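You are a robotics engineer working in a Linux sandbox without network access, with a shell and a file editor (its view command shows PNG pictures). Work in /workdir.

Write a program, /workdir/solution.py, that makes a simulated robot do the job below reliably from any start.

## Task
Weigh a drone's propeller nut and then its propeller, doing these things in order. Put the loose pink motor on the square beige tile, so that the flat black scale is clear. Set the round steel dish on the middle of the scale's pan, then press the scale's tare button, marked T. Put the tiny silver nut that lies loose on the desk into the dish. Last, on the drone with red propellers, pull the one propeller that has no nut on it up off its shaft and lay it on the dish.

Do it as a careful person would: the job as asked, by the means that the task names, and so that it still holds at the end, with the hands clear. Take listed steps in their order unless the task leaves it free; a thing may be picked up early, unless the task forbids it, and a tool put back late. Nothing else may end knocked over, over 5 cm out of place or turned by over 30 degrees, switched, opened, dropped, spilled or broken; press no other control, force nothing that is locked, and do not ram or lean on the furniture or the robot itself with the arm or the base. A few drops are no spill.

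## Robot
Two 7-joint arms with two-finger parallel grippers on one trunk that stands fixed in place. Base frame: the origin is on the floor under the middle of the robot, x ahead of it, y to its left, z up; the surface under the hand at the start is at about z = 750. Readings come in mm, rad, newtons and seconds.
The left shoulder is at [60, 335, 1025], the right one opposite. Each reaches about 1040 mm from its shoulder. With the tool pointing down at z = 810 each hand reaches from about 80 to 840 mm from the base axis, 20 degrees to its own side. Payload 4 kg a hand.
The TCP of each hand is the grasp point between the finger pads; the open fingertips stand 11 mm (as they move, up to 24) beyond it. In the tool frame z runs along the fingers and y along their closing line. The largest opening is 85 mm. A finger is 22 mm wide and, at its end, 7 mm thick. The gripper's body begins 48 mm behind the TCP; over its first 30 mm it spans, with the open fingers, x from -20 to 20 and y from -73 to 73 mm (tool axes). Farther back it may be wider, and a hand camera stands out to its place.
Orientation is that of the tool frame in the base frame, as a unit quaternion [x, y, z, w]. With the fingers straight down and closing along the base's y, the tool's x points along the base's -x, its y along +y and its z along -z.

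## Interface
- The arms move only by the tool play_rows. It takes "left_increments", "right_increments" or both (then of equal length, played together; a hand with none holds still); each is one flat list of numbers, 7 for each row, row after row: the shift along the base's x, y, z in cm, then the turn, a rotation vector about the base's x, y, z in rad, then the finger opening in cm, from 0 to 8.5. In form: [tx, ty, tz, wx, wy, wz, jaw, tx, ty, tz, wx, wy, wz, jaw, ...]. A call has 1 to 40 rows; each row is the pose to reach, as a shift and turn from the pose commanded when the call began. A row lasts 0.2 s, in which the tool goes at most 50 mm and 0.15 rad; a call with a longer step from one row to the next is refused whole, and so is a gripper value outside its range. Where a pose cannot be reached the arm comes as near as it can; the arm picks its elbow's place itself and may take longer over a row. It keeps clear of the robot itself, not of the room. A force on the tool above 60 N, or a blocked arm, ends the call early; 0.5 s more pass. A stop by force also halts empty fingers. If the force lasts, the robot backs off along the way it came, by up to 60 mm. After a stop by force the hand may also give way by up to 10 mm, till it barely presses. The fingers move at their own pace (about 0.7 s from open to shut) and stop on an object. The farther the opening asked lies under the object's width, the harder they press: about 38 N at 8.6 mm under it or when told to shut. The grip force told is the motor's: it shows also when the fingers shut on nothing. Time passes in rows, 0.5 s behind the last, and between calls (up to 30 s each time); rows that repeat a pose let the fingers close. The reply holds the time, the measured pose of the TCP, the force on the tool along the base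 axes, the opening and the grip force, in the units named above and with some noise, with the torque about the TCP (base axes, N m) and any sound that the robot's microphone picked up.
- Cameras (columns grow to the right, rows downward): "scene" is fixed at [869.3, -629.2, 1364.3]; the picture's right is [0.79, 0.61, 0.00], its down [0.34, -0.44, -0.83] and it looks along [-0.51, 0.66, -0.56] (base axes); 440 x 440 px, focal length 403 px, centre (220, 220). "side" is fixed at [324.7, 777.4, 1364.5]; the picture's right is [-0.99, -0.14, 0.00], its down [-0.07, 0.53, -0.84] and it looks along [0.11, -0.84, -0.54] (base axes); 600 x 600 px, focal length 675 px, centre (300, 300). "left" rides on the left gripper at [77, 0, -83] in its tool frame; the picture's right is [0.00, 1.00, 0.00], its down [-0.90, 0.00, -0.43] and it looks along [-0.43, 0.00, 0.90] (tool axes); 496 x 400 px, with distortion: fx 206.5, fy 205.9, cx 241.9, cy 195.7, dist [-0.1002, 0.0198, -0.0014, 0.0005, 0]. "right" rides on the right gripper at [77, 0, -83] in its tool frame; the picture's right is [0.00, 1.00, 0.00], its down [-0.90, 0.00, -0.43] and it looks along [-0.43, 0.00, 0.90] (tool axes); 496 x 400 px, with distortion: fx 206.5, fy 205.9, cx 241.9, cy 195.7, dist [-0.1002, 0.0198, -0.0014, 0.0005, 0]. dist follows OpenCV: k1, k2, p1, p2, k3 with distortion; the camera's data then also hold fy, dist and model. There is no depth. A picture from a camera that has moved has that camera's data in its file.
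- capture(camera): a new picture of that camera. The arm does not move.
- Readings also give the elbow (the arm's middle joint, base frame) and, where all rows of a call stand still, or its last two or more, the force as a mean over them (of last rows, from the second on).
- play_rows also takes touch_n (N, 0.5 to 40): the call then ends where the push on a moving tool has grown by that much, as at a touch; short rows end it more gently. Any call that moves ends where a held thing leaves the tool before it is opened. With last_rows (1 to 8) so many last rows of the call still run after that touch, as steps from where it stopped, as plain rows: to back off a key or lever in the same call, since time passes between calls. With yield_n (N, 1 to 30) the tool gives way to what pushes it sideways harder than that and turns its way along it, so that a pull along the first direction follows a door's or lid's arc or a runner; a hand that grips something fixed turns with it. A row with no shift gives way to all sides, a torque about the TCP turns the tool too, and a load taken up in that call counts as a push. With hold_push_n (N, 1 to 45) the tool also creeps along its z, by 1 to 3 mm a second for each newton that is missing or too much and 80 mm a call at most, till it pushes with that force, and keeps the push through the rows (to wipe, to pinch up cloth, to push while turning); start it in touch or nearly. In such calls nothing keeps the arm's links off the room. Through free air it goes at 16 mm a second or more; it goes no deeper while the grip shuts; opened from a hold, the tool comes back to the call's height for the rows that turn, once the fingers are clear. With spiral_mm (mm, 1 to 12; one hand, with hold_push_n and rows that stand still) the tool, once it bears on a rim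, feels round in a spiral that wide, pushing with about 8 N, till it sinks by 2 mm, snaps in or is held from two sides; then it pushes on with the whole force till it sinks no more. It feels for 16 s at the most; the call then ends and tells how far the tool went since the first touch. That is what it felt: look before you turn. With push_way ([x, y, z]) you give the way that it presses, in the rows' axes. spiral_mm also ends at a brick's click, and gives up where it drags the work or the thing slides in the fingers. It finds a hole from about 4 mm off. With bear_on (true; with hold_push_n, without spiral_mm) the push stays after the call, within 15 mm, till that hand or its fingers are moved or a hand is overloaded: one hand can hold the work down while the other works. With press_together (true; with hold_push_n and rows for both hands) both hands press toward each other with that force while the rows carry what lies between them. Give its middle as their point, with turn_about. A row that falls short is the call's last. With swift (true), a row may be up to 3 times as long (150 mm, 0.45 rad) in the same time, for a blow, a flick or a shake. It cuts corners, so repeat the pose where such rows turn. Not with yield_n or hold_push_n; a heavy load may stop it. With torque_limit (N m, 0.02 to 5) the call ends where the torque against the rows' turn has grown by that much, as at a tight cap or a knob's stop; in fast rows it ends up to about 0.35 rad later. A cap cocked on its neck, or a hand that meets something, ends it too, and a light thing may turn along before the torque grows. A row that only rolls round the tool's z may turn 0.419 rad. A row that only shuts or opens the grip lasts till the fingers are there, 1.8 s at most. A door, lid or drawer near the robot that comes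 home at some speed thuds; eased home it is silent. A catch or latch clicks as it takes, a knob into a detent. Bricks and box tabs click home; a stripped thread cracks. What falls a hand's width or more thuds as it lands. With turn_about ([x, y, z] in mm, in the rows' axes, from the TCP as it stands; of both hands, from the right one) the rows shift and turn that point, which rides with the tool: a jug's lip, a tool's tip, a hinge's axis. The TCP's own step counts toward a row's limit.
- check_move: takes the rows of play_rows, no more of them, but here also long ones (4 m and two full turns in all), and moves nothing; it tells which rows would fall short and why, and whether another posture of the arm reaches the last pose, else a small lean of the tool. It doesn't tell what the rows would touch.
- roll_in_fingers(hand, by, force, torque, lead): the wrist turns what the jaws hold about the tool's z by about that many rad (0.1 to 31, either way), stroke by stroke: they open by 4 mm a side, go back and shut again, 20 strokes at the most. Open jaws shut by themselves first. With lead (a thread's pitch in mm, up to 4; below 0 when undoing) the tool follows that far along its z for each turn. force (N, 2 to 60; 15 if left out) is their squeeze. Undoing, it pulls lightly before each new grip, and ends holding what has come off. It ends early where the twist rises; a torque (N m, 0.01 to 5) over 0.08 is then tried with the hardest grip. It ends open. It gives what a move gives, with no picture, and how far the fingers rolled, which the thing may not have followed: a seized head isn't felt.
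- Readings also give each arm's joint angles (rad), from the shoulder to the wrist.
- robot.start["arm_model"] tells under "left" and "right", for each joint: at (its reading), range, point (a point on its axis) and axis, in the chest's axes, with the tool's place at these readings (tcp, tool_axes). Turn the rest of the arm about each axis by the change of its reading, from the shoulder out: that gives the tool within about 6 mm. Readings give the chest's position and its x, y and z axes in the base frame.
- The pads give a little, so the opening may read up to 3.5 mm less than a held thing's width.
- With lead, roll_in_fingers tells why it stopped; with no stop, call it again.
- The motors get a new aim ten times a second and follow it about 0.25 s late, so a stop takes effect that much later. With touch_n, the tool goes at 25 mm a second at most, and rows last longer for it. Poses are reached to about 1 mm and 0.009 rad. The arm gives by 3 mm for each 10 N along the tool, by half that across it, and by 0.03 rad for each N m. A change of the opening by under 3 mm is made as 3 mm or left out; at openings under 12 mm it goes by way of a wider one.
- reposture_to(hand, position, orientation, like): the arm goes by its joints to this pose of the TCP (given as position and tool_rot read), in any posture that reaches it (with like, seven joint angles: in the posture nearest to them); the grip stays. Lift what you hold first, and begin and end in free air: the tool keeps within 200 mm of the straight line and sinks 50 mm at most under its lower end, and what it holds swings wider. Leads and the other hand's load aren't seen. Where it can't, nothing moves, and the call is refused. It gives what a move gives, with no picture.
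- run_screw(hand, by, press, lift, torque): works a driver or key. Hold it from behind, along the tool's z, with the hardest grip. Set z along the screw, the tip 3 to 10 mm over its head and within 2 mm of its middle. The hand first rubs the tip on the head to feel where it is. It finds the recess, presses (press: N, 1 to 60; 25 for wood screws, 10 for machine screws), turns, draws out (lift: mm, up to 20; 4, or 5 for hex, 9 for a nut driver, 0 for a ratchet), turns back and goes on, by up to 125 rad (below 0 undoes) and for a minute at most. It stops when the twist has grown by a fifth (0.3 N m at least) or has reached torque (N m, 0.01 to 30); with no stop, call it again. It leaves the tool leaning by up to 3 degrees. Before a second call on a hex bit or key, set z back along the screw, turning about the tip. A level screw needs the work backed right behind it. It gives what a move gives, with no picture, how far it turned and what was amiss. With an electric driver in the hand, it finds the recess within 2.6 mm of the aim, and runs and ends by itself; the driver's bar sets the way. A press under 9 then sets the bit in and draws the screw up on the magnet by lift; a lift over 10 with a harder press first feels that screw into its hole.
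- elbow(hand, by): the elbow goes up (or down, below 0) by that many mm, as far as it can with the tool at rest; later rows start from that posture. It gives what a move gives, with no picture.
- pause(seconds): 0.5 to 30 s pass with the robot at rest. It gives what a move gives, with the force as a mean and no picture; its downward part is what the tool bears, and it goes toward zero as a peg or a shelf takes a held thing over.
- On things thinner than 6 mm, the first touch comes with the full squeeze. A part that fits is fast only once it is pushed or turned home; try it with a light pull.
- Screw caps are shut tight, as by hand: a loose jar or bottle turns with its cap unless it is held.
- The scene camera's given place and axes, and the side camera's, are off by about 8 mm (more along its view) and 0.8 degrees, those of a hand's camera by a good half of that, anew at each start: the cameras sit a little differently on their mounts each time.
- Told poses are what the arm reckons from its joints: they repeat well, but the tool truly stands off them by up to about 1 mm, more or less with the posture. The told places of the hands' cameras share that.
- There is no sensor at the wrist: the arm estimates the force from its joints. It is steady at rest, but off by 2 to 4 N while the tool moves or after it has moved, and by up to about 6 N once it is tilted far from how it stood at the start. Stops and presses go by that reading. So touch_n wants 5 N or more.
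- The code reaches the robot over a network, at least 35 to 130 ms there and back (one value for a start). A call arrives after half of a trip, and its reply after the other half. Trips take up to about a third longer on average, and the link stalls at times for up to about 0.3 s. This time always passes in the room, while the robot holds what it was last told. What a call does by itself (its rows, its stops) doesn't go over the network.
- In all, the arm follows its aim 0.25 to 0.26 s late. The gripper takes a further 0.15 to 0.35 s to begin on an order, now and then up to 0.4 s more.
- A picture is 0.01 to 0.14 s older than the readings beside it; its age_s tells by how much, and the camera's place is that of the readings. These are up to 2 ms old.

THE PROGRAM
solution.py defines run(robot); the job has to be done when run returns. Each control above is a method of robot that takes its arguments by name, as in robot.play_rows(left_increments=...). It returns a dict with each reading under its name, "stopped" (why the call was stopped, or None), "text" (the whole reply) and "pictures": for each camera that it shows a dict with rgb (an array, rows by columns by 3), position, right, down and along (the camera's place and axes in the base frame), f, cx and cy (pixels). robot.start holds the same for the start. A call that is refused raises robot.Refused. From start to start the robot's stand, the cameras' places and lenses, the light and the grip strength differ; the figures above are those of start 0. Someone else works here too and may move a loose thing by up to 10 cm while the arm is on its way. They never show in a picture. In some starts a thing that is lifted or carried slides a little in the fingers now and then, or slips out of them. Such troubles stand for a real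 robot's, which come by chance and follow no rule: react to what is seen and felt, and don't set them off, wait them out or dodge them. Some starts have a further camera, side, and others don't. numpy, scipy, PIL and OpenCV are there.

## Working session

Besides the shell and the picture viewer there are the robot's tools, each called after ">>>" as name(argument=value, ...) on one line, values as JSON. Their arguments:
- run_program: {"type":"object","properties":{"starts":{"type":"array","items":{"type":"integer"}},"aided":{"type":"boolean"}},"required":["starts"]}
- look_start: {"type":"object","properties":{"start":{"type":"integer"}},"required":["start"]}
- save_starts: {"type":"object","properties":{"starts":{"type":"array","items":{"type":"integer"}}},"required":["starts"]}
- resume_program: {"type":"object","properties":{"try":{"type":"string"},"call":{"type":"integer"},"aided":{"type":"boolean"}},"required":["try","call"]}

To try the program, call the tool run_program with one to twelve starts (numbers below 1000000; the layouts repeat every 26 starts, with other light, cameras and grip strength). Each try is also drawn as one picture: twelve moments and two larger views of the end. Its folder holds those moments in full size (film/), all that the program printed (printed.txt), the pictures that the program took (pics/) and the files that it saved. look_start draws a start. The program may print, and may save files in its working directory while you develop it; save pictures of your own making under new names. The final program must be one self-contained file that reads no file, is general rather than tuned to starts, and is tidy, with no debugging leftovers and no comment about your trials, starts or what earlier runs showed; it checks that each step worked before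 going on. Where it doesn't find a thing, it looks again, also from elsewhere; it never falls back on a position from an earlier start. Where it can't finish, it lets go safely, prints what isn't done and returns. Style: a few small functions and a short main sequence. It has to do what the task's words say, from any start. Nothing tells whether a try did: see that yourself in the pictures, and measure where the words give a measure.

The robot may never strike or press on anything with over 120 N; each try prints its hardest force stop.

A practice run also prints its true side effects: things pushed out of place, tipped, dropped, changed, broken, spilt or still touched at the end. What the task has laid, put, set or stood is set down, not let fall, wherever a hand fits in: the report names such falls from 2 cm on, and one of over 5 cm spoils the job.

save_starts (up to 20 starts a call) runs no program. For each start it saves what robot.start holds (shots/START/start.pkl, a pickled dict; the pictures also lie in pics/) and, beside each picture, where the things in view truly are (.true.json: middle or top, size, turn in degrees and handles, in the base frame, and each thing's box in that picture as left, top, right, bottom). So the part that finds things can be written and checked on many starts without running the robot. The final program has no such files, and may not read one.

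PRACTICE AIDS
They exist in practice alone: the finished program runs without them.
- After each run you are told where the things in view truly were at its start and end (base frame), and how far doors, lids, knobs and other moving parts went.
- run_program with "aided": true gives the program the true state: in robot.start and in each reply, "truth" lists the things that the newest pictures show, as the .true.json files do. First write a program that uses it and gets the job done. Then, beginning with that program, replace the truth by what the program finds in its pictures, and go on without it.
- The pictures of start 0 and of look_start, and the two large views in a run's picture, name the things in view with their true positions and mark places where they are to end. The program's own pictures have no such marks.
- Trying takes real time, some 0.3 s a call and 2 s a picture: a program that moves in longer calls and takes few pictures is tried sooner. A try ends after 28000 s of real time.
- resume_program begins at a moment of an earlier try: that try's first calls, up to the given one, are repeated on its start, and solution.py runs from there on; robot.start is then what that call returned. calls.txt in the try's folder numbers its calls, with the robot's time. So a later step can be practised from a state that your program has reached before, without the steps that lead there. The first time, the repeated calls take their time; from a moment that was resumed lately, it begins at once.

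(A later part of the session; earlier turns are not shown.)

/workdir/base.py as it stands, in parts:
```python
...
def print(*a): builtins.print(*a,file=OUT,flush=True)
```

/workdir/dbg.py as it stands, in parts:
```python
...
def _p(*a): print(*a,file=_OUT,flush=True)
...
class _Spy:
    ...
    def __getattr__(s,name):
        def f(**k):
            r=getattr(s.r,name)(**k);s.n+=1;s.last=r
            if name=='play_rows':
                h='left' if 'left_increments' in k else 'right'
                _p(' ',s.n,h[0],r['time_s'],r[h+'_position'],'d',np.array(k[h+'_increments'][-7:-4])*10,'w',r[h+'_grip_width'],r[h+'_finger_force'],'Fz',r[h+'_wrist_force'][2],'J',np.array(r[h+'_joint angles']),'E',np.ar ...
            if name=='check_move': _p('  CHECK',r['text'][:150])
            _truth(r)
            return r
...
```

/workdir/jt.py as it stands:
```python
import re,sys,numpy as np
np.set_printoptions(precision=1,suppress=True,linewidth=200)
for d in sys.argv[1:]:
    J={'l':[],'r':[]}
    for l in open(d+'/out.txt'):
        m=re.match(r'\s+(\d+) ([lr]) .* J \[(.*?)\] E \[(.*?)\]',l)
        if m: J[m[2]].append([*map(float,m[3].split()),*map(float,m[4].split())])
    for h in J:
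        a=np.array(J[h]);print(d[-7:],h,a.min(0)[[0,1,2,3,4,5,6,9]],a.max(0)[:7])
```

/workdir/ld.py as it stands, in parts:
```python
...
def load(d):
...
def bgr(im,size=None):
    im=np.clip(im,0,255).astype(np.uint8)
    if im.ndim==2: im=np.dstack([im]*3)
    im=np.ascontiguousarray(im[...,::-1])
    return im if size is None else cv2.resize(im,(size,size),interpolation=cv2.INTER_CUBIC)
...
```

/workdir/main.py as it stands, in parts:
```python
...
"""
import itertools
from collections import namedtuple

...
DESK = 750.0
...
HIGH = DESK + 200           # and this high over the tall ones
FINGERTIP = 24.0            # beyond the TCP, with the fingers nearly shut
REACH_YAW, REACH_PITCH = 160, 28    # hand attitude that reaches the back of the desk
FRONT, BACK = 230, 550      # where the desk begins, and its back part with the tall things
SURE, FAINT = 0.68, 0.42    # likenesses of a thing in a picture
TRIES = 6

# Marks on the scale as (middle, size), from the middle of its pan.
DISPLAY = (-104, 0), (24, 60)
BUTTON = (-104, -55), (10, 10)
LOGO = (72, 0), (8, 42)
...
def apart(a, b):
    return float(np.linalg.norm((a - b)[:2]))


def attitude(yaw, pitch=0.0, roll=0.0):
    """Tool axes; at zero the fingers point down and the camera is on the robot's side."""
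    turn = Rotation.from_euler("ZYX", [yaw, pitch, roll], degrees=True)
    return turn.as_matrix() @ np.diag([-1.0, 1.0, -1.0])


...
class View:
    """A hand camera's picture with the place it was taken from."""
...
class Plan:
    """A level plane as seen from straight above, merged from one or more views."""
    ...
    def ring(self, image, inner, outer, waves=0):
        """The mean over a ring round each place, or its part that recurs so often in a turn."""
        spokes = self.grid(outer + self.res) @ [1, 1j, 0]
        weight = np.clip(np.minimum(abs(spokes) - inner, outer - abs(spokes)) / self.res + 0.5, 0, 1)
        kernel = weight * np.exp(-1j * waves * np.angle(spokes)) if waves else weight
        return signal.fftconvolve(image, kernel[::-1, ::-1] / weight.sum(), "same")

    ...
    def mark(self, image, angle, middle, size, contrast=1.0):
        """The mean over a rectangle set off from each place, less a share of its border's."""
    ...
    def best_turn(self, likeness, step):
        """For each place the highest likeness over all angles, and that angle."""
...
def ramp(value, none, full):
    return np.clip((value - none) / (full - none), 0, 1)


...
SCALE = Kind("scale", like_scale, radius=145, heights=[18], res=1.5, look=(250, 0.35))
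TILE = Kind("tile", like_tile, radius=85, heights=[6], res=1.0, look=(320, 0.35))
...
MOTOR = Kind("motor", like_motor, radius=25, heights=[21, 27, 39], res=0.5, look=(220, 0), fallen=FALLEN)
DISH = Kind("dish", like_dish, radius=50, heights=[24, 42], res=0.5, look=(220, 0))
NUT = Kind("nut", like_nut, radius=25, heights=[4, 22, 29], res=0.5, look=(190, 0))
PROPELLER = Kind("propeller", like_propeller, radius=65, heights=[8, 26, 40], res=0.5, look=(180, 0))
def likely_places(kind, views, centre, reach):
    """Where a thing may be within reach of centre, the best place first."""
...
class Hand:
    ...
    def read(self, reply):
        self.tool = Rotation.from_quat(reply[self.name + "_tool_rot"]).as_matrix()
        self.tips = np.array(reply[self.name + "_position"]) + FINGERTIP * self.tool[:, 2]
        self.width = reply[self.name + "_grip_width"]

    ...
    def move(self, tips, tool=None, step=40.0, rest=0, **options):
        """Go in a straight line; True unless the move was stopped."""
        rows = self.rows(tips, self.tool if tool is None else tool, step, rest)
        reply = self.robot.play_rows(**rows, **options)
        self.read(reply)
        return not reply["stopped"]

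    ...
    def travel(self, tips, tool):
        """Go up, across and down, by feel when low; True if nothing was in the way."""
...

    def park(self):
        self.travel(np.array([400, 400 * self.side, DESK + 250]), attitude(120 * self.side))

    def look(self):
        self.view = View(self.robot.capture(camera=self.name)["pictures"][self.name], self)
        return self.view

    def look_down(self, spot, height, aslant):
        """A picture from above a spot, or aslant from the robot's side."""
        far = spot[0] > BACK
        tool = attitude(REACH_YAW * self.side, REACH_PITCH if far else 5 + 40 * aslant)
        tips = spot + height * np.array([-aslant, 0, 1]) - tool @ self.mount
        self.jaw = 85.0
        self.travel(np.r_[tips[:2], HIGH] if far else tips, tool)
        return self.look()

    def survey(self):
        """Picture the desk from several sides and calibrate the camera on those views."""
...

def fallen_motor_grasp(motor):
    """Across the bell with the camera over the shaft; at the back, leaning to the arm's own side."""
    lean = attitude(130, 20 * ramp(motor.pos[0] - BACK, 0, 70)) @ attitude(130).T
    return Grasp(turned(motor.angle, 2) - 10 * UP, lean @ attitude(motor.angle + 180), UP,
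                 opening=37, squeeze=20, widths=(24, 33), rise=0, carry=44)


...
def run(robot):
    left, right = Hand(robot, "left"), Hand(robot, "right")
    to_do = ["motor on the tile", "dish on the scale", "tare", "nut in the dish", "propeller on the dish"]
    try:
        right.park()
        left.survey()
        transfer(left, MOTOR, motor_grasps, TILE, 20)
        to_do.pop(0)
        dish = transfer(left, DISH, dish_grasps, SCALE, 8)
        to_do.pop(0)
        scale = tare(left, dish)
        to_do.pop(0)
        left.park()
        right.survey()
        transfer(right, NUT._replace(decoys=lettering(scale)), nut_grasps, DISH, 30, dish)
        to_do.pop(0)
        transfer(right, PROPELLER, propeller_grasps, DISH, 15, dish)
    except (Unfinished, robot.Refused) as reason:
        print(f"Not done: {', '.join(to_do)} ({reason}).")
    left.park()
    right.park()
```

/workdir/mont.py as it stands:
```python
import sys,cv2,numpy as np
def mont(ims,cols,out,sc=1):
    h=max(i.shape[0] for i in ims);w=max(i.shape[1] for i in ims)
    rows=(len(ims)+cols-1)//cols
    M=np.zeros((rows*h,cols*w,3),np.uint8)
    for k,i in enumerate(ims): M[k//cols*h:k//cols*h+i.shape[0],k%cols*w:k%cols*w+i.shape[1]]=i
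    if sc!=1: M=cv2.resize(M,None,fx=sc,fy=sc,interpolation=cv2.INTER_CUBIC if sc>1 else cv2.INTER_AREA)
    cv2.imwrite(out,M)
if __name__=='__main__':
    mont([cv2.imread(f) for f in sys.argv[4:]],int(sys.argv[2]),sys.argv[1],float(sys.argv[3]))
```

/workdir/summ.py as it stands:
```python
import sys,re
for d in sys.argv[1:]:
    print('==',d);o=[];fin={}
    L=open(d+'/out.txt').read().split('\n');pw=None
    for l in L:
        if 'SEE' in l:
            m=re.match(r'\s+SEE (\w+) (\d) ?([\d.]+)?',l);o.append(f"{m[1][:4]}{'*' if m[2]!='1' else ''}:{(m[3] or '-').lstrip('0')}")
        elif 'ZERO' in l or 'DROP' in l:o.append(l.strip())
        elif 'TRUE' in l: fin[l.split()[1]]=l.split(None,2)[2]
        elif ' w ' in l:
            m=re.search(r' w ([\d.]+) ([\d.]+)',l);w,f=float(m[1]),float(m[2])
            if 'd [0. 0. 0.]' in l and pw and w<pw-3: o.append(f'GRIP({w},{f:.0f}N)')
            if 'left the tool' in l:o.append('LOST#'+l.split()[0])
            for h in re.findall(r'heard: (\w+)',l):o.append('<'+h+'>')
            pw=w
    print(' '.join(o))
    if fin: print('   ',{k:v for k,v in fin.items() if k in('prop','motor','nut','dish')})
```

```bash
cd /workdir && cp main.py main_v3.py && python - <<'EOF'
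s=open('/workdir/main.py').read()
def rep(a,b):
    global s
    assert s.count(a)==1,a
    s=s.replace(a,b)
rep('import itertools\n','import contextlib\nimport itertools\n')
rep('''FRONT, BACK =''','''NEAR_YAW = 40               # and the one that keeps the wrist off the shoulder at its front
FRONT, BACK =''')
rep('''TRIES = 6
''','''EASY_POSTURE = [0.0, 0.4, -0.3, 1.8, 0.0, 1.0, 1.0]    # joint angles far from their ends, in rad
TRIES = 8
''')
rep('''        self.tool = Rotation.from_quat(reply[self.name + "_tool_rot"]).as_matrix()
        self.tips = np.array(reply[self.name + "_position"]) + FINGERTIP * self.tool[:, 2]
''','''        self.tcp, self.quaternion = reply[self.name + "_position"], reply[self.name + "_tool_rot"]
        self.tool = Rotation.from_quat(self.quaternion).as_matrix()
        self.tips = self.tcp + FINGERTIP * self.tool[:, 2]
''')
rep('''    def park(self):
        self.travel(np.array([400, 400 * self.side, DESK + 250]), attitude(120 * self.side))
''','''    def park(self):
        """Go out of the way and unwind the arm there."""
        self.travel(np.array([420, 400 * self.side, HIGH + 60]), attitude(120 * self.side))
        with contextlib.suppress(self.robot.Refused):
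            self.read(self.robot.reposture_to(hand=self.name, position=self.tcp,
                                              orientation=self.quaternion, like=EASY_POSTURE))
''')
rep('''        tool = attitude(REACH_YAW * self.side, REACH_PITCH if far else 5 + 40 * aslant)
''','''        yaw, pitch = (REACH_YAW, REACH_PITCH) if far else (NEAR_YAW, 5 - 40 * aslant)
        tool = attitude(yaw * self.side, pitch)
''')
rep('''fallen_motor_grasp(motor)
    try:
''','''fallen_motor_grasp(motor)
    hand.move(hand.tips, attitude(REACH_YAW))
    try:
''')
rep('''        right.park()
        left.survey()
''','''        right.park()
        left.park()
        left.survey()
''')
open('/workdir/main.py','w').write(s)
d=open('/workdir/dbg.py').read()
d=d.replace("            if name=='check_move'","            if name=='reposture_to': _p('  REPOSTURE',r['time_s'],k['hand'],r[k['hand']+'_joint angles'],r['stopped'])\n            if name=='check_move'")
open('/workdir/dbg.py','w').write(d)
EOF
cat main.py dbg.py > solution.py
```

```text
(no output)
```

>>> run_program(starts=[37,29,39], aided=true)

```text
start 37: the program ran to its end; ended at 404 s after 184 calls; force stops 0; side effects: none; picture: runs/027_start37/film.png
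truly, at the start (base frame, mm): spare 2306 motor middle [390.0, 100.0, 774.0], turned -90.0 degrees; ceramic charging tile top [750.0, 40.0, 756.0], turned -90.0 degrees; parts dish middle [380.0, 290.0, 762.0], turned -90.0 degrees; kitchen scale pan top [398.0, 100.0, 768.0], turned -90.0 degrees; kitchen scale tare button middle [294.0, 45.0, 769.0], slid to -0.0 (shut 0.0, open 2.0); propeller nut middle [410.0, -50.0, 754.0], turned -90.0 degrees; nut dish top [380.0, 290.0, 757.0], turned -90.0 degrees; red drone nose starboard motor middle [365.0, -191.0, 776.0], turned to 0.0 degrees (shut 0.0, open 360.0); propeller nut middle [497.0, -213.0, 794.0], turned -90.0 degrees; red tail starboard propeller middle [494.0, -201.0, 786.0], turned -90.0 degrees; red drone power socket middle [515.0, -301.0, 807.0], turned to 8.0 degrees (shut -15.0, open 45.0); red drone tail starboard motor middle [497.0, -213.0, 776.0], turned to -0.3 degrees (shut 0.0, open 360.0); red drone nose strap tab middle [427.0, -253.0, 796.0], turned to -0.0 degrees (shut 0.0, open 70.0); yellow battery middle [545.0, 200.0, 768.0], turned -90.0 degrees; battery checker middle [565.0, 300.0, 766.0], turned 0.0 degrees; tied strap bundle middle [481.0, -153.0, 770.0], turned -88.0 degrees
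truly, at the end (base frame, mm): spare 2306 motor middle [747.0, 29.0, 762.0], turned -8.0 degrees; ceramic charging tile top [750.0, 40.0, 756.0], turned -90.0 degrees; parts dish middle [400.0, 103.0, 780.0], turned -90.0 degrees; kitchen scale pan top [398.0, 100.0, 768.0], turned -90.0 degrees; kitchen scale tare button middle [294.0, 45.0, 769.0], slid to -0.0 (shut 0.0, open 2.0); propeller nut middle [400.0, 103.0, 779.0], turned -90.0 degrees; nut dish top [400.0, 103.0, 775.0], turned -90.0 degrees; red drone nose starboard motor middle [365.0, -190.0, 776.0], turned to -4.9 degrees (shut 0.0, open 360.0); propeller nut middle [373.0, -424.0, 795.0], turned -90.0 degrees; propeller nut middle [468.0, -390.0, 793.0], turned -90.0 degrees; red drone tail strap tab middle [457.0, -334.0, 797.0], turned to -0.0 degrees (shut 0.0, open 70.0); amber drone nose strap tab middle [434.0, -507.0, 810.0], turned to -0.0 degrees (shut 0.0, open 70.0); amber nose starboard propeller middle [377.0, -412.0, 788.0], turned -90.0 degrees; red tail port propeller middle [463.0, -378.0, 786.0], turned -90.0 degrees; propeller nut middle [335.0, -368.0, 793.0], turned -89.0 degrees; propeller nut middle [506.0, -447.0, 795.0], turned -90.0 degrees
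truly, parts that move: kitchen scale tare button slides from 0 (shut) to 2 (open) mm: -0 at the start, -0 to 1.5 on the way, -0 at the end; red drone nose starboard motor turns from 0 (shut) to 360 (open) degrees: 0 at the start, -5.7 to 0 on the way, -4.9 at the end; red drone power socket turns from -15 (shut) to 45 (open) degrees: 8 at the start, 8 to 8 on the way, 8 at the end; red drone tail starboard motor turns from 0 (shut) to 360 (open) degrees: -0.3 at the start, -0.3 to 1.7 on the way, 0.5 at the end; red drone nose strap tab turns from 0 (shut) to 70 (open) degrees: -0 at the start, -0 to -0 on the way, -0 at the end; red drone tail strap tab turns from 0 (shut) to 70 (open) degrees: -0 at the start, -0 to -0 on the way, -0 at the end; amber drone nose strap tab turns from 0 (shut) to 70 (open) degrees: -0 at the start, -0 to -0 on the way, -0 at the end; spare 2306 motor bell turns from 0 (shut) to 360 (open) degrees: 0 at the start, -1 to 0.4 on the way, 0.4 at the end

start 29: the program ran to its end; ended at 362 s after 163 calls; force stops 0; side effects: none; picture: runs/027_start29/film.png
truly, at the start (base frame, mm): spare 2306 motor middle [390.0, 50.0, 774.0], turned -90.0 degrees; ceramic charging tile top [750.0, -10.0, 756.0], turned -90.0 degrees; parts dish middle [380.0, 240.0, 762.0], turned -90.0 degrees; kitchen scale pan top [398.0, 50.0, 768.0], turned -90.0 degrees; kitchen scale tare button middle [294.0, -5.0, 769.0], slid to -0.0 (shut 0.0, open 2.0); propeller nut middle [410.0, -100.0, 754.0], turned -90.0 degrees; nut dish top [380.0, 240.0, 757.0], turned -90.0 degrees; red drone nose starboard motor middle [365.0, -241.0, 776.0], turned to 0.0 degrees (shut 0.0, open 360.0); propeller nut middle [497.0, -263.0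, 794.0], turned -90.0 degrees; red drone nose strap tab middle [426.0, -303.0, 796.0], turned to -0.0 degrees (shut 0.0, open 70.0); red drone power socket middle [515.0, -351.0, 807.0], turned to 8.0 degrees (shut -15.0, open 45.0); red tail starboard propeller middle [494.0, -251.0, 786.0], turned -90.0 degrees; red drone nose battery strap middle [422.0, -328.0, 790.0], slid to -0.0 (shut -3.0, open 3.0); red drone tail starboard motor middle [497.0, -263.0, 776.0], turned to -0.3 degrees (shut 0.0, open 360.0); red drone tail battery strap middle [461.0, -360.0, 792.0], slid to -0.0 (shut -3.0, open 3.0); red drone power wires middle [504.0, -356.0, 788.0], turned to -0.0 degrees (shut -10.0, open 10.0)
truly, at the end (base frame, mm): spare 2306 motor middle [751.0, -19.0, 762.0], turned -1.0 degrees; ceramic charging tile top [750.0, -10.0, 756.0], turned -90.0 degrees; parts dish middle [399.0, 53.0, 780.0], turned -90.0 degrees; kitchen scale pan top [398.0, 50.0, 768.0], turned -90.0 degrees; kitchen scale tare button middle [294.0, -5.0, 769.0], slid to -0.0 (shut 0.0, open 2.0); propeller nut middle [400.0, 54.0, 779.0], turned -90.0 degrees; nut dish top [399.0, 53.0, 775.0], turned -90.0 degrees; red drone nose starboard motor middle [366.0, -240.0, 776.0], turned to -0.4 degrees (shut 0.0, open 360.0); red drone tail strap tab middle [457.0, -385.0, 797.0], turned to -0.0 degrees (shut 0.0, open 70.0); red drone tail battery strap middle [461.0, -360.0, 792.0], slid to 0.0 (shut -3.0, open 3.0); propeller nut middle [467.0, -441.0, 793.0], turned -90.0 degrees; red drone power socket middle [515.0, -351.0, 807.0], turned to 8.0 degrees (shut -15.0, open 45.0); red drone nose battery strap middle [422.0, -328.0, 790.0], slid to 0.0 (shut -3.0, open 3.0);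 red tail port propeller middle [463.0, -429.0, 786.0], turned -90.0 degrees; propeller nut middle [335.0, -418.0, 793.0], turned -90.0 degrees; red drone nose strap tab middle [426.0, -303.0, 796.0], turned to -0.0 degrees (shut 0.0, open 70.0)
truly, parts that move: kitchen scale tare button slides from 0 (shut) to 2 (open) mm: -0 at the start, -0 to 1.6 on the way, -0 at the end; red drone nose starboard motor turns from 0 (shut) to 360 (open) degrees: 0 at the start, -1.7 to 0 on the way, -0.4 at the end; red drone nose strap tab turns from 0 (shut) to 70 (open) degrees: -0 at the start, -0 to -0 on the way, -0 at the end; red drone power socket turns from -15 (shut) to 45 (open) degrees: 8 at the start, 8 to 8 on the way, 8 at the end; red drone nose battery strap slides from -3 (shut) to 3 (open) mm: -0 at the start, -0 to -0 on the way, 0 at the end; red drone tail starboard motor turns from 0 (shut) to 360 (open) degrees: -0.3 at the start, -0.3 to 1.9 on the way, 1.6 at the end; red drone tail battery strap slides from -3 (shut) to 3 (open) mm: -0 at the start, -0 to -0 on the way, 0 at the end; red drone power wires turns from -10 (shut) to 10 (open) degrees: -0 at the start, -0 to -0 on the way, -0 at the end

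start 39: the program ran to its end; ended at 349 s after 161 calls; force stops 0; side effects: none; picture: runs/027_start39/film.png
truly, at the start (base frame, mm): spare 2306 motor middle [440.0, 50.0, 774.0], turned -90.0 degrees; ceramic charging tile top [800.0, -10.0, 756.0], turned -90.0 degrees; parts dish middle [430.0, 240.0, 762.0], turned -90.0 degrees; kitchen scale pan top [448.0, 50.0, 768.0], turned -90.0 degrees; kitchen scale tare button middle [344.0, -5.0, 769.0], slid to -0.0 (shut 0.0, open 2.0); propeller nut middle [460.0, -100.0, 754.0], turned -90.0 degrees; nut dish top [430.0, 240.0, 757.0], turned -90.0 degrees; red drone nose starboard motor middle [415.0, -241.0, 776.0], turned to 0.0 degrees (shut 0.0, open 360.0); red drone nose strap tab middle [476.0, -303.0, 796.0], turned to -0.0 degrees (shut 0.0, open 70.0); propeller nut middle [547.0, -263.0, 794.0], turned -90.0 degrees; red tail starboard propeller middle [544.0, -251.0, 786.0], turned -90.0 degrees; red nose starboard propeller middle [408.0, -250.0, 786.0], turned -90.0 degrees; red drone nose battery strap middle [472.0, -328.0, 790.0], slid to -0.0 (shut -3.0, open 3.0); red drone power socket middle [565.0, -351.0, 807.0], turned to 8.0 degrees (shut -15.0, open 45.0); red drone tail starboard motor middle [547.0, -263.0, 776.0], turned to -0.3 degrees (shut 0.0, open 360.0); red drone tail battery strap middle [511.0, -360.0, 792.0], slid to -0.0 (shut -3.0, open 3.0)
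truly, at the end (base frame, mm): spare 2306 motor middle [801.0, -19.0, 762.0], turned -1.0 degrees; ceramic charging tile top [800.0, -10.0, 756.0], turned -90.0 degrees; parts dish middle [449.0, 53.0, 780.0], turned -89.0 degrees; kitchen scale pan top [448.0, 50.0, 768.0], turned -90.0 degrees; kitchen scale tare button middle [344.0, -5.0, 769.0], slid to -0.0 (shut 0.0, open 2.0); propeller nut middle [449.0, 53.0, 779.0], turned -89.0 degrees; nut dish top [449.0, 53.0, 775.0], turned -89.0 degrees; red drone nose starboard motor middle [416.0, -241.0, 776.0], turned to -4.9 degrees (shut 0.0, open 360.0); propeller nut middle [385.0, -418.0, 793.0], turned -89.0 degrees; propeller nut middle [423.0, -474.0, 795.0], turned -90.0 degrees; red nose port propeller middle [389.0, -430.0, 786.0], turned -89.0 degrees; red drone tail strap tab middle [507.0, -385.0, 797.0], turned to -0.0 degrees (shut 0.0, open 70.0); amber nose starboard propeller middle [427.0, -462.0, 788.0], turned -90.0 degrees; red drone nose battery strap middle [472.0, -328.0, 790.0], slid to -0.0 (shut -3.0, open 3.0); red drone tail battery strap middle [511.0, -360.0, 792.0], slid to -0.0 (shut -3.0, open 3.0); red drone nose port motor middle [385.0, -418.0, 775.0], turned to 0.7 degrees (shut 0.0, open 360.0)
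truly, parts that move: kitchen scale tare button slides from 0 (shut) to 2 (open) mm: -0 at the start, -0 to 1.5 on the way, -0 at the end; red drone nose starboard motor turns from 0 (shut) to 360 (open) degrees: 0 at the start, -4.9 to 1.6 on the way, -4.9 at the end; red drone nose strap tab turns from 0 (shut) to 70 (open) degrees: -0 at the start, -0 to -0 on the way, -0 at the end; red drone nose battery strap slides from -3 (shut) to 3 (open) mm: -0 at the start, -0 to -0 on the way, -0 at the end; red drone power socket turns from -15 (shut) to 45 (open) degrees: 8 at the start, 8 to 8 on the way, 8 at the end; red drone tail starboard motor turns from 0 (shut) to 360 (open) degrees: -0.3 at the start, -0.3 to 1.2 on the way, 1.2 at the end; red drone tail battery strap slides from -3 (shut) to 3 (open) mm: -0 at the start, -0 to -0 on the way, -0 at the end; red drone tail strap tab turns from 0 (shut) to 70 (open) degrees: -0 at the start, -0 to -0 on the way, -0 at the end
```

```bash
cd /workdir && python summ.py runs/027_*; grep -h "CHECK\|out of reach" runs/027_*/out.txt | cut -c1-200 | sort | uniq -c; python jt.py runs/027_* ; grep -h -B1 REPOST runs/027_start37/out.txt | cut -c1-150; cat runs/027_*/printed.txt
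```

```text
== runs/027_start29
tile*:.79 tile:.88 moto*:1.01 moto:1.05 moto:.84 GRIP(28.7,30N) tile:.88 moto:.91 scal*:1.01 scal:1.48 dish*:.96 dish:.99 dish:.75 GRIP(5.9,33N) scal:1.45 dish:.99 scal:1.46 <click> scal:1.47 ZERO True dish:.99 nut*:.84 nut:.85 nut:.77 GRIP(9.6,22N) dish:.99 nut:.79 dish:.99 prop*:.58 prop:.99 prop:.78 GRIP(13.5,14N) <pop> dish:.93 prop:1.06
    {'motor': '[751.0, -19.0, 762.0] -1.0 0', 'dish': '[399.0, 53.0, 780.0] -90.0 0', 'nut': '[400.0, 54.0, 779.0] -90.0 0', 'prop': '[393.0, 46.0, 793.0] -90.0 0'}
== runs/027_start37
tile*:.78 tile:.78 moto*:.98 moto:1.08 moto:.93 GRIP(28.9,27N) tile:.75 moto:1.06 scal*:.78 scal:.92 dish*:.96 dish:.98 dish:.72 GRIP(0.0,22N) scal:.92 dish:.98 dish:.97 dish:.72 GRIP(5.9,26N) scal:.83 dish:.98 scal:1.15 <click> scal:.92 ZERO True dish:.99 nut*:.81 nut:.85 nut:.78 GRIP(9.8,19N) dish:.99 nut:.77 dish:.99 prop*:.81 prop:1.01 prop:.80 GRIP(13.7,14N) <pop> dish:.95 prop:1.12
    {'motor': '[747.0, 29.0, 762.0] -8.0 0', 'dish': '[400.0, 103.0, 780.0] -90.0 0', 'nut': '[400.0, 103.0, 779.0] -90.0 0', 'prop': '[392.0, 95.0, 793.0] -89.0 0'}
== runs/027_start39
tile*:.89 tile:.88 moto*:.99 moto:1.07 moto:.90 GRIP(28.7,33N) tile:.90 moto:.96 scal*:.89 scal:1.14 dish*:.97 dish:.98 dish:.71 GRIP(5.9,31N) scal:1.34 dish:.99 scal:1.38 <click> scal:1.27 ZERO True dish:.99 nut*:.85 nut:.84 nut:.78 GRIP(9.4,18N) dish:.99 nut:.79 dish:.99 prop*:.66 prop:.98 prop:.81 GRIP(13.6,16N) <pop> dish:.94 prop:1.04
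    {'motor': '[801.0, -19.0, 762.0] -1.0 0', 'dish': '[449.0, 53.0, 780.0] -89.0 0', 'nut': '[449.0, 53.0, 779.0] -89.0 0', 'prop': '[442.0, 45.0, 793.0] -89.0 0'}
     42   CHECK every row is in reach
start29 l [  -0.4    0.    -0.8    0.5   -1.     0.5   -0.5 1237. ] [1.2 1.  0.5 2.2 0.3 2.  2.7]
start29 r [  -0.9    0.    -1.4    0.5   -0.3    0.4   -0.2 1286. ] [0.8 0.9 0.2 2.3 0.6 2.  2.6]
start37 l [  -0.6   -0.7   -0.8    0.5   -1.1    0.4   -0.4 1255. ] [2.3 1.  1.9 2.1 0.7 2.  2.6]
start37 r [  -0.6    0.    -0.6    0.5   -0.3    0.4   -0.2 1285. ] [0.9 0.9 0.1 2.2 0.3 2.  2.6]
start39 l [  -0.6    0.    -0.7    0.5   -0.8    0.6   -0.4 1200. ] [1.1 1.1 0.4 2.1 0.3 2.  2.7]
start39 r [  -0.7    0.    -0.6    0.5   -0.3    0.5   -0.2 1286. ] [0.7 0.9 0.1 2.1 0.3 2.  2.6]
  2 r 5.1 [419.7, -400.6, 1033.9] d [-0.1 -0.6 -4.6] w 85.0 0.0 Fz 0.1 J [-0.5  0.2 -0.4  1.7  0.1  1.3  1.2] E [ 121. -372. 1439.]
  REPOSTURE 6.6 right [-0.326, 0.166, -0.15, 1.721, 0.024, 1.255, 1.215] None
--
  5 l 11.5 [420.2, 400.1, 1033.9] d [-46.4 120.5  -0.2] w 85.0 0.1 Fz -0.2 J [ 2.  -0.3  1.9  1.7  0.3  1.3  1. ] E [ 120.  434. 1428.]
  REPOSTURE 18.1 left [-0.276, 0.166, -0.098, 1.717, 0.021, 1.26, 1.222] None
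--
  108 l 256.9 [420.4, 400.3, 1033.2] d [ 40.4 243.2  -0.6] w 85.0 0.0 Fz 0.5 J [ 0.4  0.2  0.7  1.7 -0.1  1.3  1.4] E [ 138.  307. 1438.]
  REPOSTURE 259.8 left [-0.264, 0.168, -0.084, 1.717, 0.019, 1.26, 1.223] None
--
  180 l 396.7 [420.1, 398.7, 1034.1] d [-0.3 -0.8  0.9] w 85.0 0.0 Fz 0.9 J [-0.3  0.2 -0.1  1.7  0.   1.3  1.2] E [ 125.  353. 1440.]
  REPOSTURE 397.5 left [-0.26, 0.166, -0.086, 1.716, 0.019, 1.264, 1.218] None
--
  183 r 402.2 [420.0, -400.4, 1034.0] d [ -31.5 -457.8   -0.1] w 85.0 0.0 Fz -0.1 J [-0.1  0.2  0.1  1.7 -0.   1.3  1.3] E [ 127. -345. 1440.]
  REPOSTURE 403.6 right [-0.279, 0.168, -0.096, 1.717, 0.014, 1.26, 1.23] None
```

```bash
cd /workdir && python - <<'EOF'
from ld import *
ims=[]
for d in 'runs/027_start37','runs/026_start37','runs/026_start36':
    V=load(d);v=[v for v in V if v.tag=='tile'][-1]
    p=Plan([v],v.T['tile'],100,1.)
    ims.append(np.vstack([bgr(v.rgb)[:,48:448],bgr(255*ramp(p.bright-p.tint,120,160),400)]))
    print(np.percentile((p.bright-p.tint)[60:140,60:140],[5,50,95]),np.percentile(p.bright[60:140,60:140],[5,50,95]))
cv2.imwrite('v/a1.png',np.hstack(ims))
EOF
```

```text
[ 88.1 152.3 182.7] [131.9 173.8 199.1]
[124.7 191.4 214. ] [162.8 210.1 224.8]
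[100.3 155.9 183.3] [147.  176.  201.6]
```

View /workdir/v/a1.png

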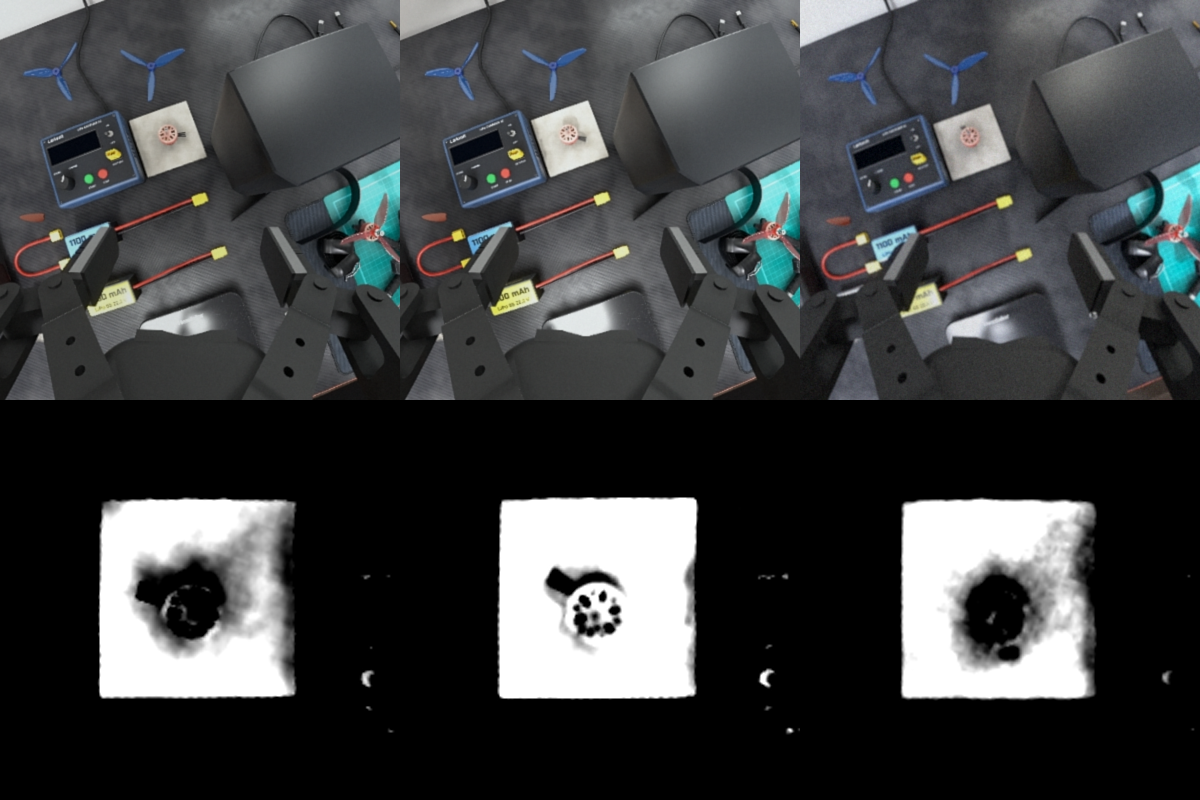

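>>> save_starts(starts=[40,41,42,43,44,45,46,47,48,49,50,51,52,53,54,55,56,57,58,59])

```text
shots/40: start.pkl, pics/000_scene.true.json, pics/000_right.true.json, pics/000_left.true.json, pics/000_side.true.json
shots/41: start.pkl, pics/000_scene.true.json, pics/000_right.true.json, pics/000_left.true.json, pics/000_side.true.json
shots/42: start.pkl, pics/000_scene.true.json, pics/000_right.true.json, pics/000_left.true.json, pics/000_side.true.json
shots/43: start.pkl, pics/000_scene.true.json, pics/000_right.true.json, pics/000_left.true.json, pics/000_side.true.json
shots/44: start.pkl, pics/000_scene.true.json, pics/000_right.true.json, pics/000_left.true.json, pics/000_side.true.json
shots/45: start.pkl, pics/000_scene.true.json, pics/000_right.true.json, pics/000_left.true.json, pics/000_side.true.json
shots/46: start.pkl, pics/000_scene.true.json, pics/000_right.true.json, pics/000_left.true.json, pics/000_side.true.json
shots/47: start.pkl, pics/000_scene.true.json, pics/000_right.true.json, pics/000_left.true.json, pics/000_side.true.json
shots/48: start.pkl, pics/000_scene.true.json, pics/000_right.true.json, pics/000_left.true.json, pics/000_side.true.json
shots/49: start.pkl, pics/000_scene.true.json, pics/000_right.true.json, pics/000_left.true.json, pics/000_side.true.json
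shots/50: start.pkl, pics/000_scene.true.json, pics/000_right.true.json, pics/000_left.true.json, pics/000_side.true.json
shots/51: start.pkl, pics/000_scene.true.json, pics/000_right.true.json, pics/000_left.true.json, pics/000_side.true.json
shots/52: start.pkl, pics/000_scene.true.json, pics/000_right.true.json, pics/000_left.true.json, pics/000_side.true.json
shots/53: start.pkl, pics/000_scene.true.json, pics/000_right.true.json, pics/000_left.true.json, pics/000_side.true.json
shots/54: start.pkl, pics/000_scene.true.json, pics/000_right.true.json, pics/000_left.true.json, pics/000_side.true.json
shots/55: start.pkl, pics/000_scene.true.json, pics/000_right.true.json, pics/000_left.true.json, pics/000_side.true.json
shots/56: start.pkl, pics/000_scene.true.json, pics/000_right.true.json, pics/000_left.true.json, pics/000_side.true.json
shots/57: start.pkl, pics/000_scene.true.json, pics/000_right.true.json, pics/000_left.true.json, pics/000_side.true.json
shots/58: start.pkl, pics/000_scene.true.json, pics/000_right.true.json, pics/000_left.true.json, pics/000_side.true.json
shots/59: start.pkl, pics/000_scene.true.json, pics/000_right.true.json, pics/000_left.true.json, pics/000_side.true.json
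```

```bash
cd /workdir && nproc && cat > t14.py <<'EOF'
from ld import *
import multiprocessing as mp, collections, os
cv2.setNumThreads(1)
K={'tile':(TILE,'tile'),'motor':(MOTOR,'motor'),'dish':(DISH,'dish'),'scale':(SCALE,'pan'),'nut':(NUT,'nut'),'propeller':(PROPELLER,'prop')}
rng=np.random.default_rng(0)
P={'same':lambda x:x,'x.7':lambda x:x*.7,'x.85':lambda x:x*.85,'x1.15':lambda x:x*1.15,'x1.3':lambda x:x*1.3,'warm':lambda x:x*[1.07,1,.92],'cold':lambda x:x*[.92,1,1.07],'blur':lambda x:cv2.GaussianBlur(x,None,.7),'grain':lambda x:x+rng.normal(0,4,x.shape)}
def one(d):
    L=pickle.load(open(d+'/log.pkl','rb'));V=load(d);out=[]
    for i,(e,v) in enumerate(zip(L,V)):
        if v.tag not in ONLY or K[v.tag][1] not in v.T: continue
        k,n=K[v.tag];c=v.T[n];k=k._replace(fallen=None)
        base=likely_places(k,[v],c,25)
        if not base or base[0].score<.6: continue
        for pn,f in P.items():
            pic=dict(e['pic']);pic['rgb']=np.clip(f(np.array(pic['rgb'],np.float32)),0,255).astype(np.uint8)
            w=View(pic,types.SimpleNamespace(tips=e['tips'],tool=e['tool'],mount=e['mount'],trim=e['trim'],width=e['width']))
            r=[t for t in likely_places(k,[w],c,25)]
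            out.append((v.tag+('' if e['width']>80 else '-re'),pn,r[0].score if r else 0,apart(r[0].pos,base[0].pos) if r else 0,d[5:],i))
    return out
ONLY=sys.argv[1].split(',') if sys.argv[1]!='all' else list(K)
with mp.Pool(os.cpu_count()) as p: R=sum(p.map(one,sys.argv[2:]),[])
for k in sorted({r[0] for r in R}):
    print(f'{k:13}',*[f"{pn}:{min(r[2] for r in R if r[:2]==(k,pn)):.2f}/{max(r[3] for r in R if r[:2]==(k,pn)):.0f}" for pn in P],len([r for r in R if r[:2]==(k,'same')]))
EOF
time OMP_NUM_THREADS=1 python t14.py all runs/027_* runs/026_start3[678] runs/014_*; python - <<'EOF'
import pickle,numpy as np
from scipy.spatial.transform import Rotation as R
np.set_printoptions(precision=1,suppress=True,linewidth=200)
S={i:pickle.load(open(f'/workdir/shots/{i}/start.pkl','rb')) for i in [*range(30),*range(40,60)]}
for h in 'left','right':
    P=np.array([s[h+'_position']+s[h+'_tool_rot']+s[h+'_joint angles'] for s in S.values()]);print(P.min(0),P.max(0),sep='\n')
    print(sorted(int(np.median(s['pictures'][h]['rgb'][:230])) for s in S.values()))
EOF
```

```text
2
dish          same:0.92/0 x.7:0.86/1 x.85:0.91/0 x1.15:0.92/1 x1.3:0.92/1 warm:0.92/0 cold:0.92/0 blur:0.92/1 grain:0.92/0 44
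dish-re       same:0.70/0 x.7:0.69/0 x.85:0.69/0 x1.15:0.66/0 x1.3:0.58/1 warm:0.69/0 cold:0.69/0 blur:0.70/0 grain:0.70/0 8
motor         same:0.66/0 x.7:0.64/0 x.85:0.65/0 x1.15:0.34/1 x1.3:0.00/1 warm:0.45/4 cold:0.64/0 blur:0.62/0 grain:0.64/1 21
motor-re      same:0.80/0 x.7:0.76/2 x.85:0.78/0 x1.15:0.73/2 x1.3:0.62/2 warm:0.80/0 cold:0.80/0 blur:0.82/0 grain:0.77/2 11
nut           same:0.77/0 x.7:0.70/1 x.85:0.76/1 x1.15:0.76/1 x1.3:0.27/1 warm:0.76/1 cold:0.77/0 blur:0.74/1 grain:0.77/1 14
nut-re        same:0.77/0 x.7:0.76/0 x.85:0.77/0 x1.15:0.77/0 x1.3:0.77/4 warm:0.77/0 cold:0.77/0 blur:0.76/4 grain:0.77/0 7
propeller     same:0.89/0 x.7:0.86/0 x.85:0.88/0 x1.15:0.89/0 x1.3:0.82/0 warm:0.90/0 cold:0.86/0 blur:0.87/1 grain:0.89/0 14
propeller-re  same:0.76/0 x.7:0.73/0 x.85:0.75/0 x1.15:0.78/0 x1.3:0.66/0 warm:0.78/0 cold:0.75/8 blur:0.73/6 grain:0.77/0 7
scale         same:0.80/0 x.7:0.39/2 x.85:0.58/2 x1.15:1.06/0 x1.3:1.18/2 warm:0.79/0 cold:0.79/0 blur:0.74/0 grain:0.80/0 31
tile          same:0.75/0 x.7:0.00/6 x.85:0.47/4 x1.15:0.74/1 x1.3:0.29/2 warm:0.73/1 cold:0.75/1 blur:0.74/1 grain:0.74/1 18
[415.2 104.4 974.6  -0.    1.   -0.   -0.   -0.6   0.2  -1.3   1.2   0.1   1.2   2.3]
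[ 559.7  302.9 1083.8    0.     1.     0.     0.     0.2    0.7   -0.4    1.6    0.7    1.5    2.8]
[78, 80, 84, 85, 86, 86, 86, 88, 89, 89, 90, 91, 91, 95, 95, 95, 96, 96, 96, 96, 97, 97, 97, 98, 99, 99, 100, 102, 102, 103, 105, 106, 106, 107, 108, 109, 109, 111, 111, 111, 111, 112, 112, 114, 115, 117, 119, 120, 125, 136]
[ 410.8 -335.3  973.5   -0.     1.    -0.    -0.    -0.8    0.3   -1.5    1.3    0.2    1.3    2.3]
[ 563.7 -121.6 1080.7    0.     1.     0.     0.     0.1    0.8   -0.6    1.6    0.7    1.6    2.7]
[56, 57, 61, 65, 72, 72, 73, 75, 76, 76, 77, 77, 77, 79, 79, 80, 81, 81, 82, 82, 82, 84, 86, 87, 87, 87, 87, 87, 88, 88, 89, 89, 89, 90, 91, 92, 94, 94, 94, 96, 98, 98, 102, 108, 109, 110, 113, 113, 123, 139]
real	8m48.898s
user	15m14.596s
sys	0m12.756s
```

```bash
cd /workdir && cat > t15.py <<'EOF'
from ld import *
import multiprocessing as mp, os
cv2.setNumThreads(1)
def tile2(plan):
    grey = plan.bright - plan.tint
    palest = ndimage.maximum_filter(plan.ring(grey, 30, 48), round(180 / plan.res))
    pale = ramp(grey / np.maximum(palest, 90), 0.62, 0.82)
    return plan.ring(pale, 40, 54) - 2 * plan.ring(pale, 68, 80), 0
def one(d):
    L=pickle.load(open(d+'/log.pkl','rb'));V=load(d);out=[]
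    idx=[i for i,v in enumerate(V) if v.tag=='tile']
    c=V[idx[0]].T['tile']
    for g in .7,.85,1,1.15,1.3:
        def mk(i):
            e=L[i];pic=dict(e['pic']);pic['rgb']=np.clip(np.array(pic['rgb'],np.float32)*g,0,255).astype(np.uint8)
            return View(pic,types.SimpleNamespace(tips=e['tips'],tool=e['tool'],mount=e['mount'],trim=L[idx[0]]['trim'],width=e.get('width',85)))
        for name,k in ('old',TILE),('new',TILE._replace(likeness=tile2)):
            for w,vs,cc,re in [('survey',[mk(i) for i in range(6)],np.array([400,100,750.]),420),('close',[mk(idx[0])],c,110),('close',[mk(idx[-1])],c,110)]:
                r=likely_places(k,vs,cc,re);t=[x for x in r if apart(x.pos,c)<12];f=[x.score for x in r if apart(x.pos,c)>=12]
                out.append((name,w,g,t[0].score if t else 0,apart(t[0].pos,c) if t else 0,max(f+[0]),d))
    return out
with mp.Pool(2) as p: R=sum(p.map(one,sys.argv[1:]),[])
for key in sorted({r[:3] for r in R}):
    q=[r for r in R if r[:3]==key];s=sorted(r[3] for r in q)
    print(key,'true min %.2f 2nd %.2f err %.1f false %.2f'%(s[0],s[1],max(r[4] for r in q),max(r[5] for r in q)),min(q,key=lambda r:r[3])[-1])
EOF
time OMP_NUM_THREADS=1 python t15.py runs/027_* runs/026_start3[68] runs/014_* runs/025_*
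```

```text
('new', 'close', 0.7) true min 0.81 2nd 0.82 err 3.0 false 0.00 runs/025_start34
('new', 'close', 0.85) true min 0.81 2nd 0.82 err 3.0 false 0.00 runs/025_start34
('new', 'close', 1) true min 0.81 2nd 0.82 err 3.0 false 0.00 runs/025_start34
('new', 'close', 1.15) true min 0.81 2nd 0.83 err 2.2 false 0.00 runs/025_start34
('new', 'close', 1.3) true min 0.83 2nd 0.85 err 2.2 false 0.00 runs/027_start37
('new', 'survey', 0.7) true min 0.78 2nd 0.79 err 2.8 false 0.39 runs/027_start37
('new', 'survey', 0.85) true min 0.78 2nd 0.79 err 2.8 false 0.45 runs/027_start37
('new', 'survey', 1) true min 0.79 2nd 0.79 err 2.8 false 0.45 runs/027_start37
('new', 'survey', 1.15) true min 0.78 2nd 0.79 err 2.8 false 0.44 runs/014_start19
('new', 'survey', 1.3) true min 0.62 2nd 0.77 err 4.5 false 0.39 runs/014_start19
('old', 'close', 0.7) true min 0.00 2nd 0.00 err 6.1 false 0.00 runs/027_start37
('old', 'close', 0.85) true min 0.47 2nd 0.48 err 3.0 false 0.00 runs/027_start37
('old', 'close', 1) true min 0.75 2nd 0.75 err 3.2 false 0.00 runs/027_start37
('old', 'close', 1.15) true min 0.74 2nd 0.85 err 2.2 false 0.00 runs/014_start19
('old', 'close', 1.3) true min 0.29 2nd 0.65 err 3.6 false 0.00 runs/014_start19
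('old', 'survey', 0.7) true min 0.28 2nd 0.53 err 4.0 false 0.47 runs/027_start37
('old', 'survey', 0.85) true min 0.70 2nd 0.75 err 2.8 false 0.50 runs/027_start37
('old', 'survey', 1) true min 0.68 2nd 0.78 err 4.5 false 0.51 runs/014_start19
('old', 'survey', 1.15) true min 0.46 2nd 0.63 err 5.7 false 0.47 runs/014_start19
('old', 'survey', 1.3) true min 0.00 2nd 0.47 err 4.5 false 0.44 runs/014_start19
real	1m0.217s
user	1m53.923s
sys	0m3.736s
```

```bash
cd /workdir && cat > t16.py <<'EOF'
from ld import *
import multiprocessing as mp, os
cv2.setNumThreads(1)
def scale2(plan):
    shade=np.log(plan.bright+30)
    def likeness(angle):
        marks = [plan.mark(shade, angle, *part) / 0.55 for part in (DISPLAY, BUTTON, LOGO)]
        return np.prod(marks, axis=0) ** (2 / 3)
    return plan.best_turn(likeness, plan.res)
def one(d):
    L=pickle.load(open(d+'/log.pkl','rb'));V=load(d);out=[]
    idx=[i for i,v in enumerate(V) if v.tag=='scale']
    c=V[idx[0]].T['pan']
    for g in .75,1:
        def mk(i):
            e=L[i];pic=dict(e['pic']);pic['rgb']=np.clip(np.array(pic['rgb'],np.float32)*g,0,255).astype(np.uint8)
            return View(pic,types.SimpleNamespace(tips=e['tips'],tool=e['tool'],mount=e['mount'],trim=L[idx[0]]['trim'],width=e.get('width',85)))
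        for name,k in ('old',SCALE),('new',SCALE._replace(likeness=scale2)):
            for w,vs,cc,re in [('survey',[mk(i) for i in range(6)],np.array([400,100,750.]),420),('close',[mk(idx[1])],c,110)]:
                if name=='old' and g!=1: continue
                r=likely_places(k,vs,cc,re);t=[x for x in r if apart(x.pos,c)<12];f=[x.score for x in r if apart(x.pos,c)>=12]
                out.append((name,w,g,t[0].score if t else 0,apart(t[0].pos,c) if t else 0,max(f+[0]),d))
    return out
with mp.Pool(2) as p: R=sum(p.map(one,sys.argv[1:]),[])
np.set_printoptions(precision=2)
for key in sorted({r[:3] for r in R}):
    q=[r for r in R if r[:3]==key]
    print(key,'true',np.array([r[3] for r in q]),'err %.1f'%max(r[4] for r in q),'false',np.array([r[5] for r in q]))
EOF
time OMP_NUM_THREADS=1 python t16.py runs/027_* runs/026_start3[67] runs/026_start28 runs/014_* runs/025_start3[15]
```

```text
('new', 'close', 0.75) true [0.96 0.97 0.92 1.15 1.06 1.22 0.86 1.08 1.05] err 1.5 false [0.   0.   0.   0.2  0.2  0.   0.   0.21 0.22]
('new', 'close', 1) true [1.14 1.19 1.07 1.31 1.24 1.39 0.96 1.25 1.2 ] err 1.5 false [0.   0.   0.   0.23 0.25 0.   0.2  0.25 0.26]
('new', 'survey', 0.75) true [0.72 0.83 0.68 0.77 0.84 0.86 0.52 0.8  0.78] err 3.2 false [0.   0.2  0.   0.   0.   0.2  0.   0.   0.22]
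('new', 'survey', 1) true [0.81 0.95 0.76 0.87 0.96 0.99 0.58 0.91 0.89] err 3.2 false [0.   0.24 0.   0.   0.22 0.23 0.21 0.21 0.25]
('old', 'close', 1) true [1.45 0.96 1.32 1.26 0.8  1.36 1.19 0.94 1.04] err 1.5 false [0.21 0.   0.22 0.23 0.   0.   0.26 0.26 0.24]
('old', 'survey', 1) true [1.01 0.78 0.89 0.98 0.82 0.94 0.88 0.99 0.87] err 3.2 false [0.25 0.23 0.24 0.23 0.21 0.25 0.22 0.27 0.28]
real	1m52.348s
user	3m19.029s
sys	0m0.898s
```

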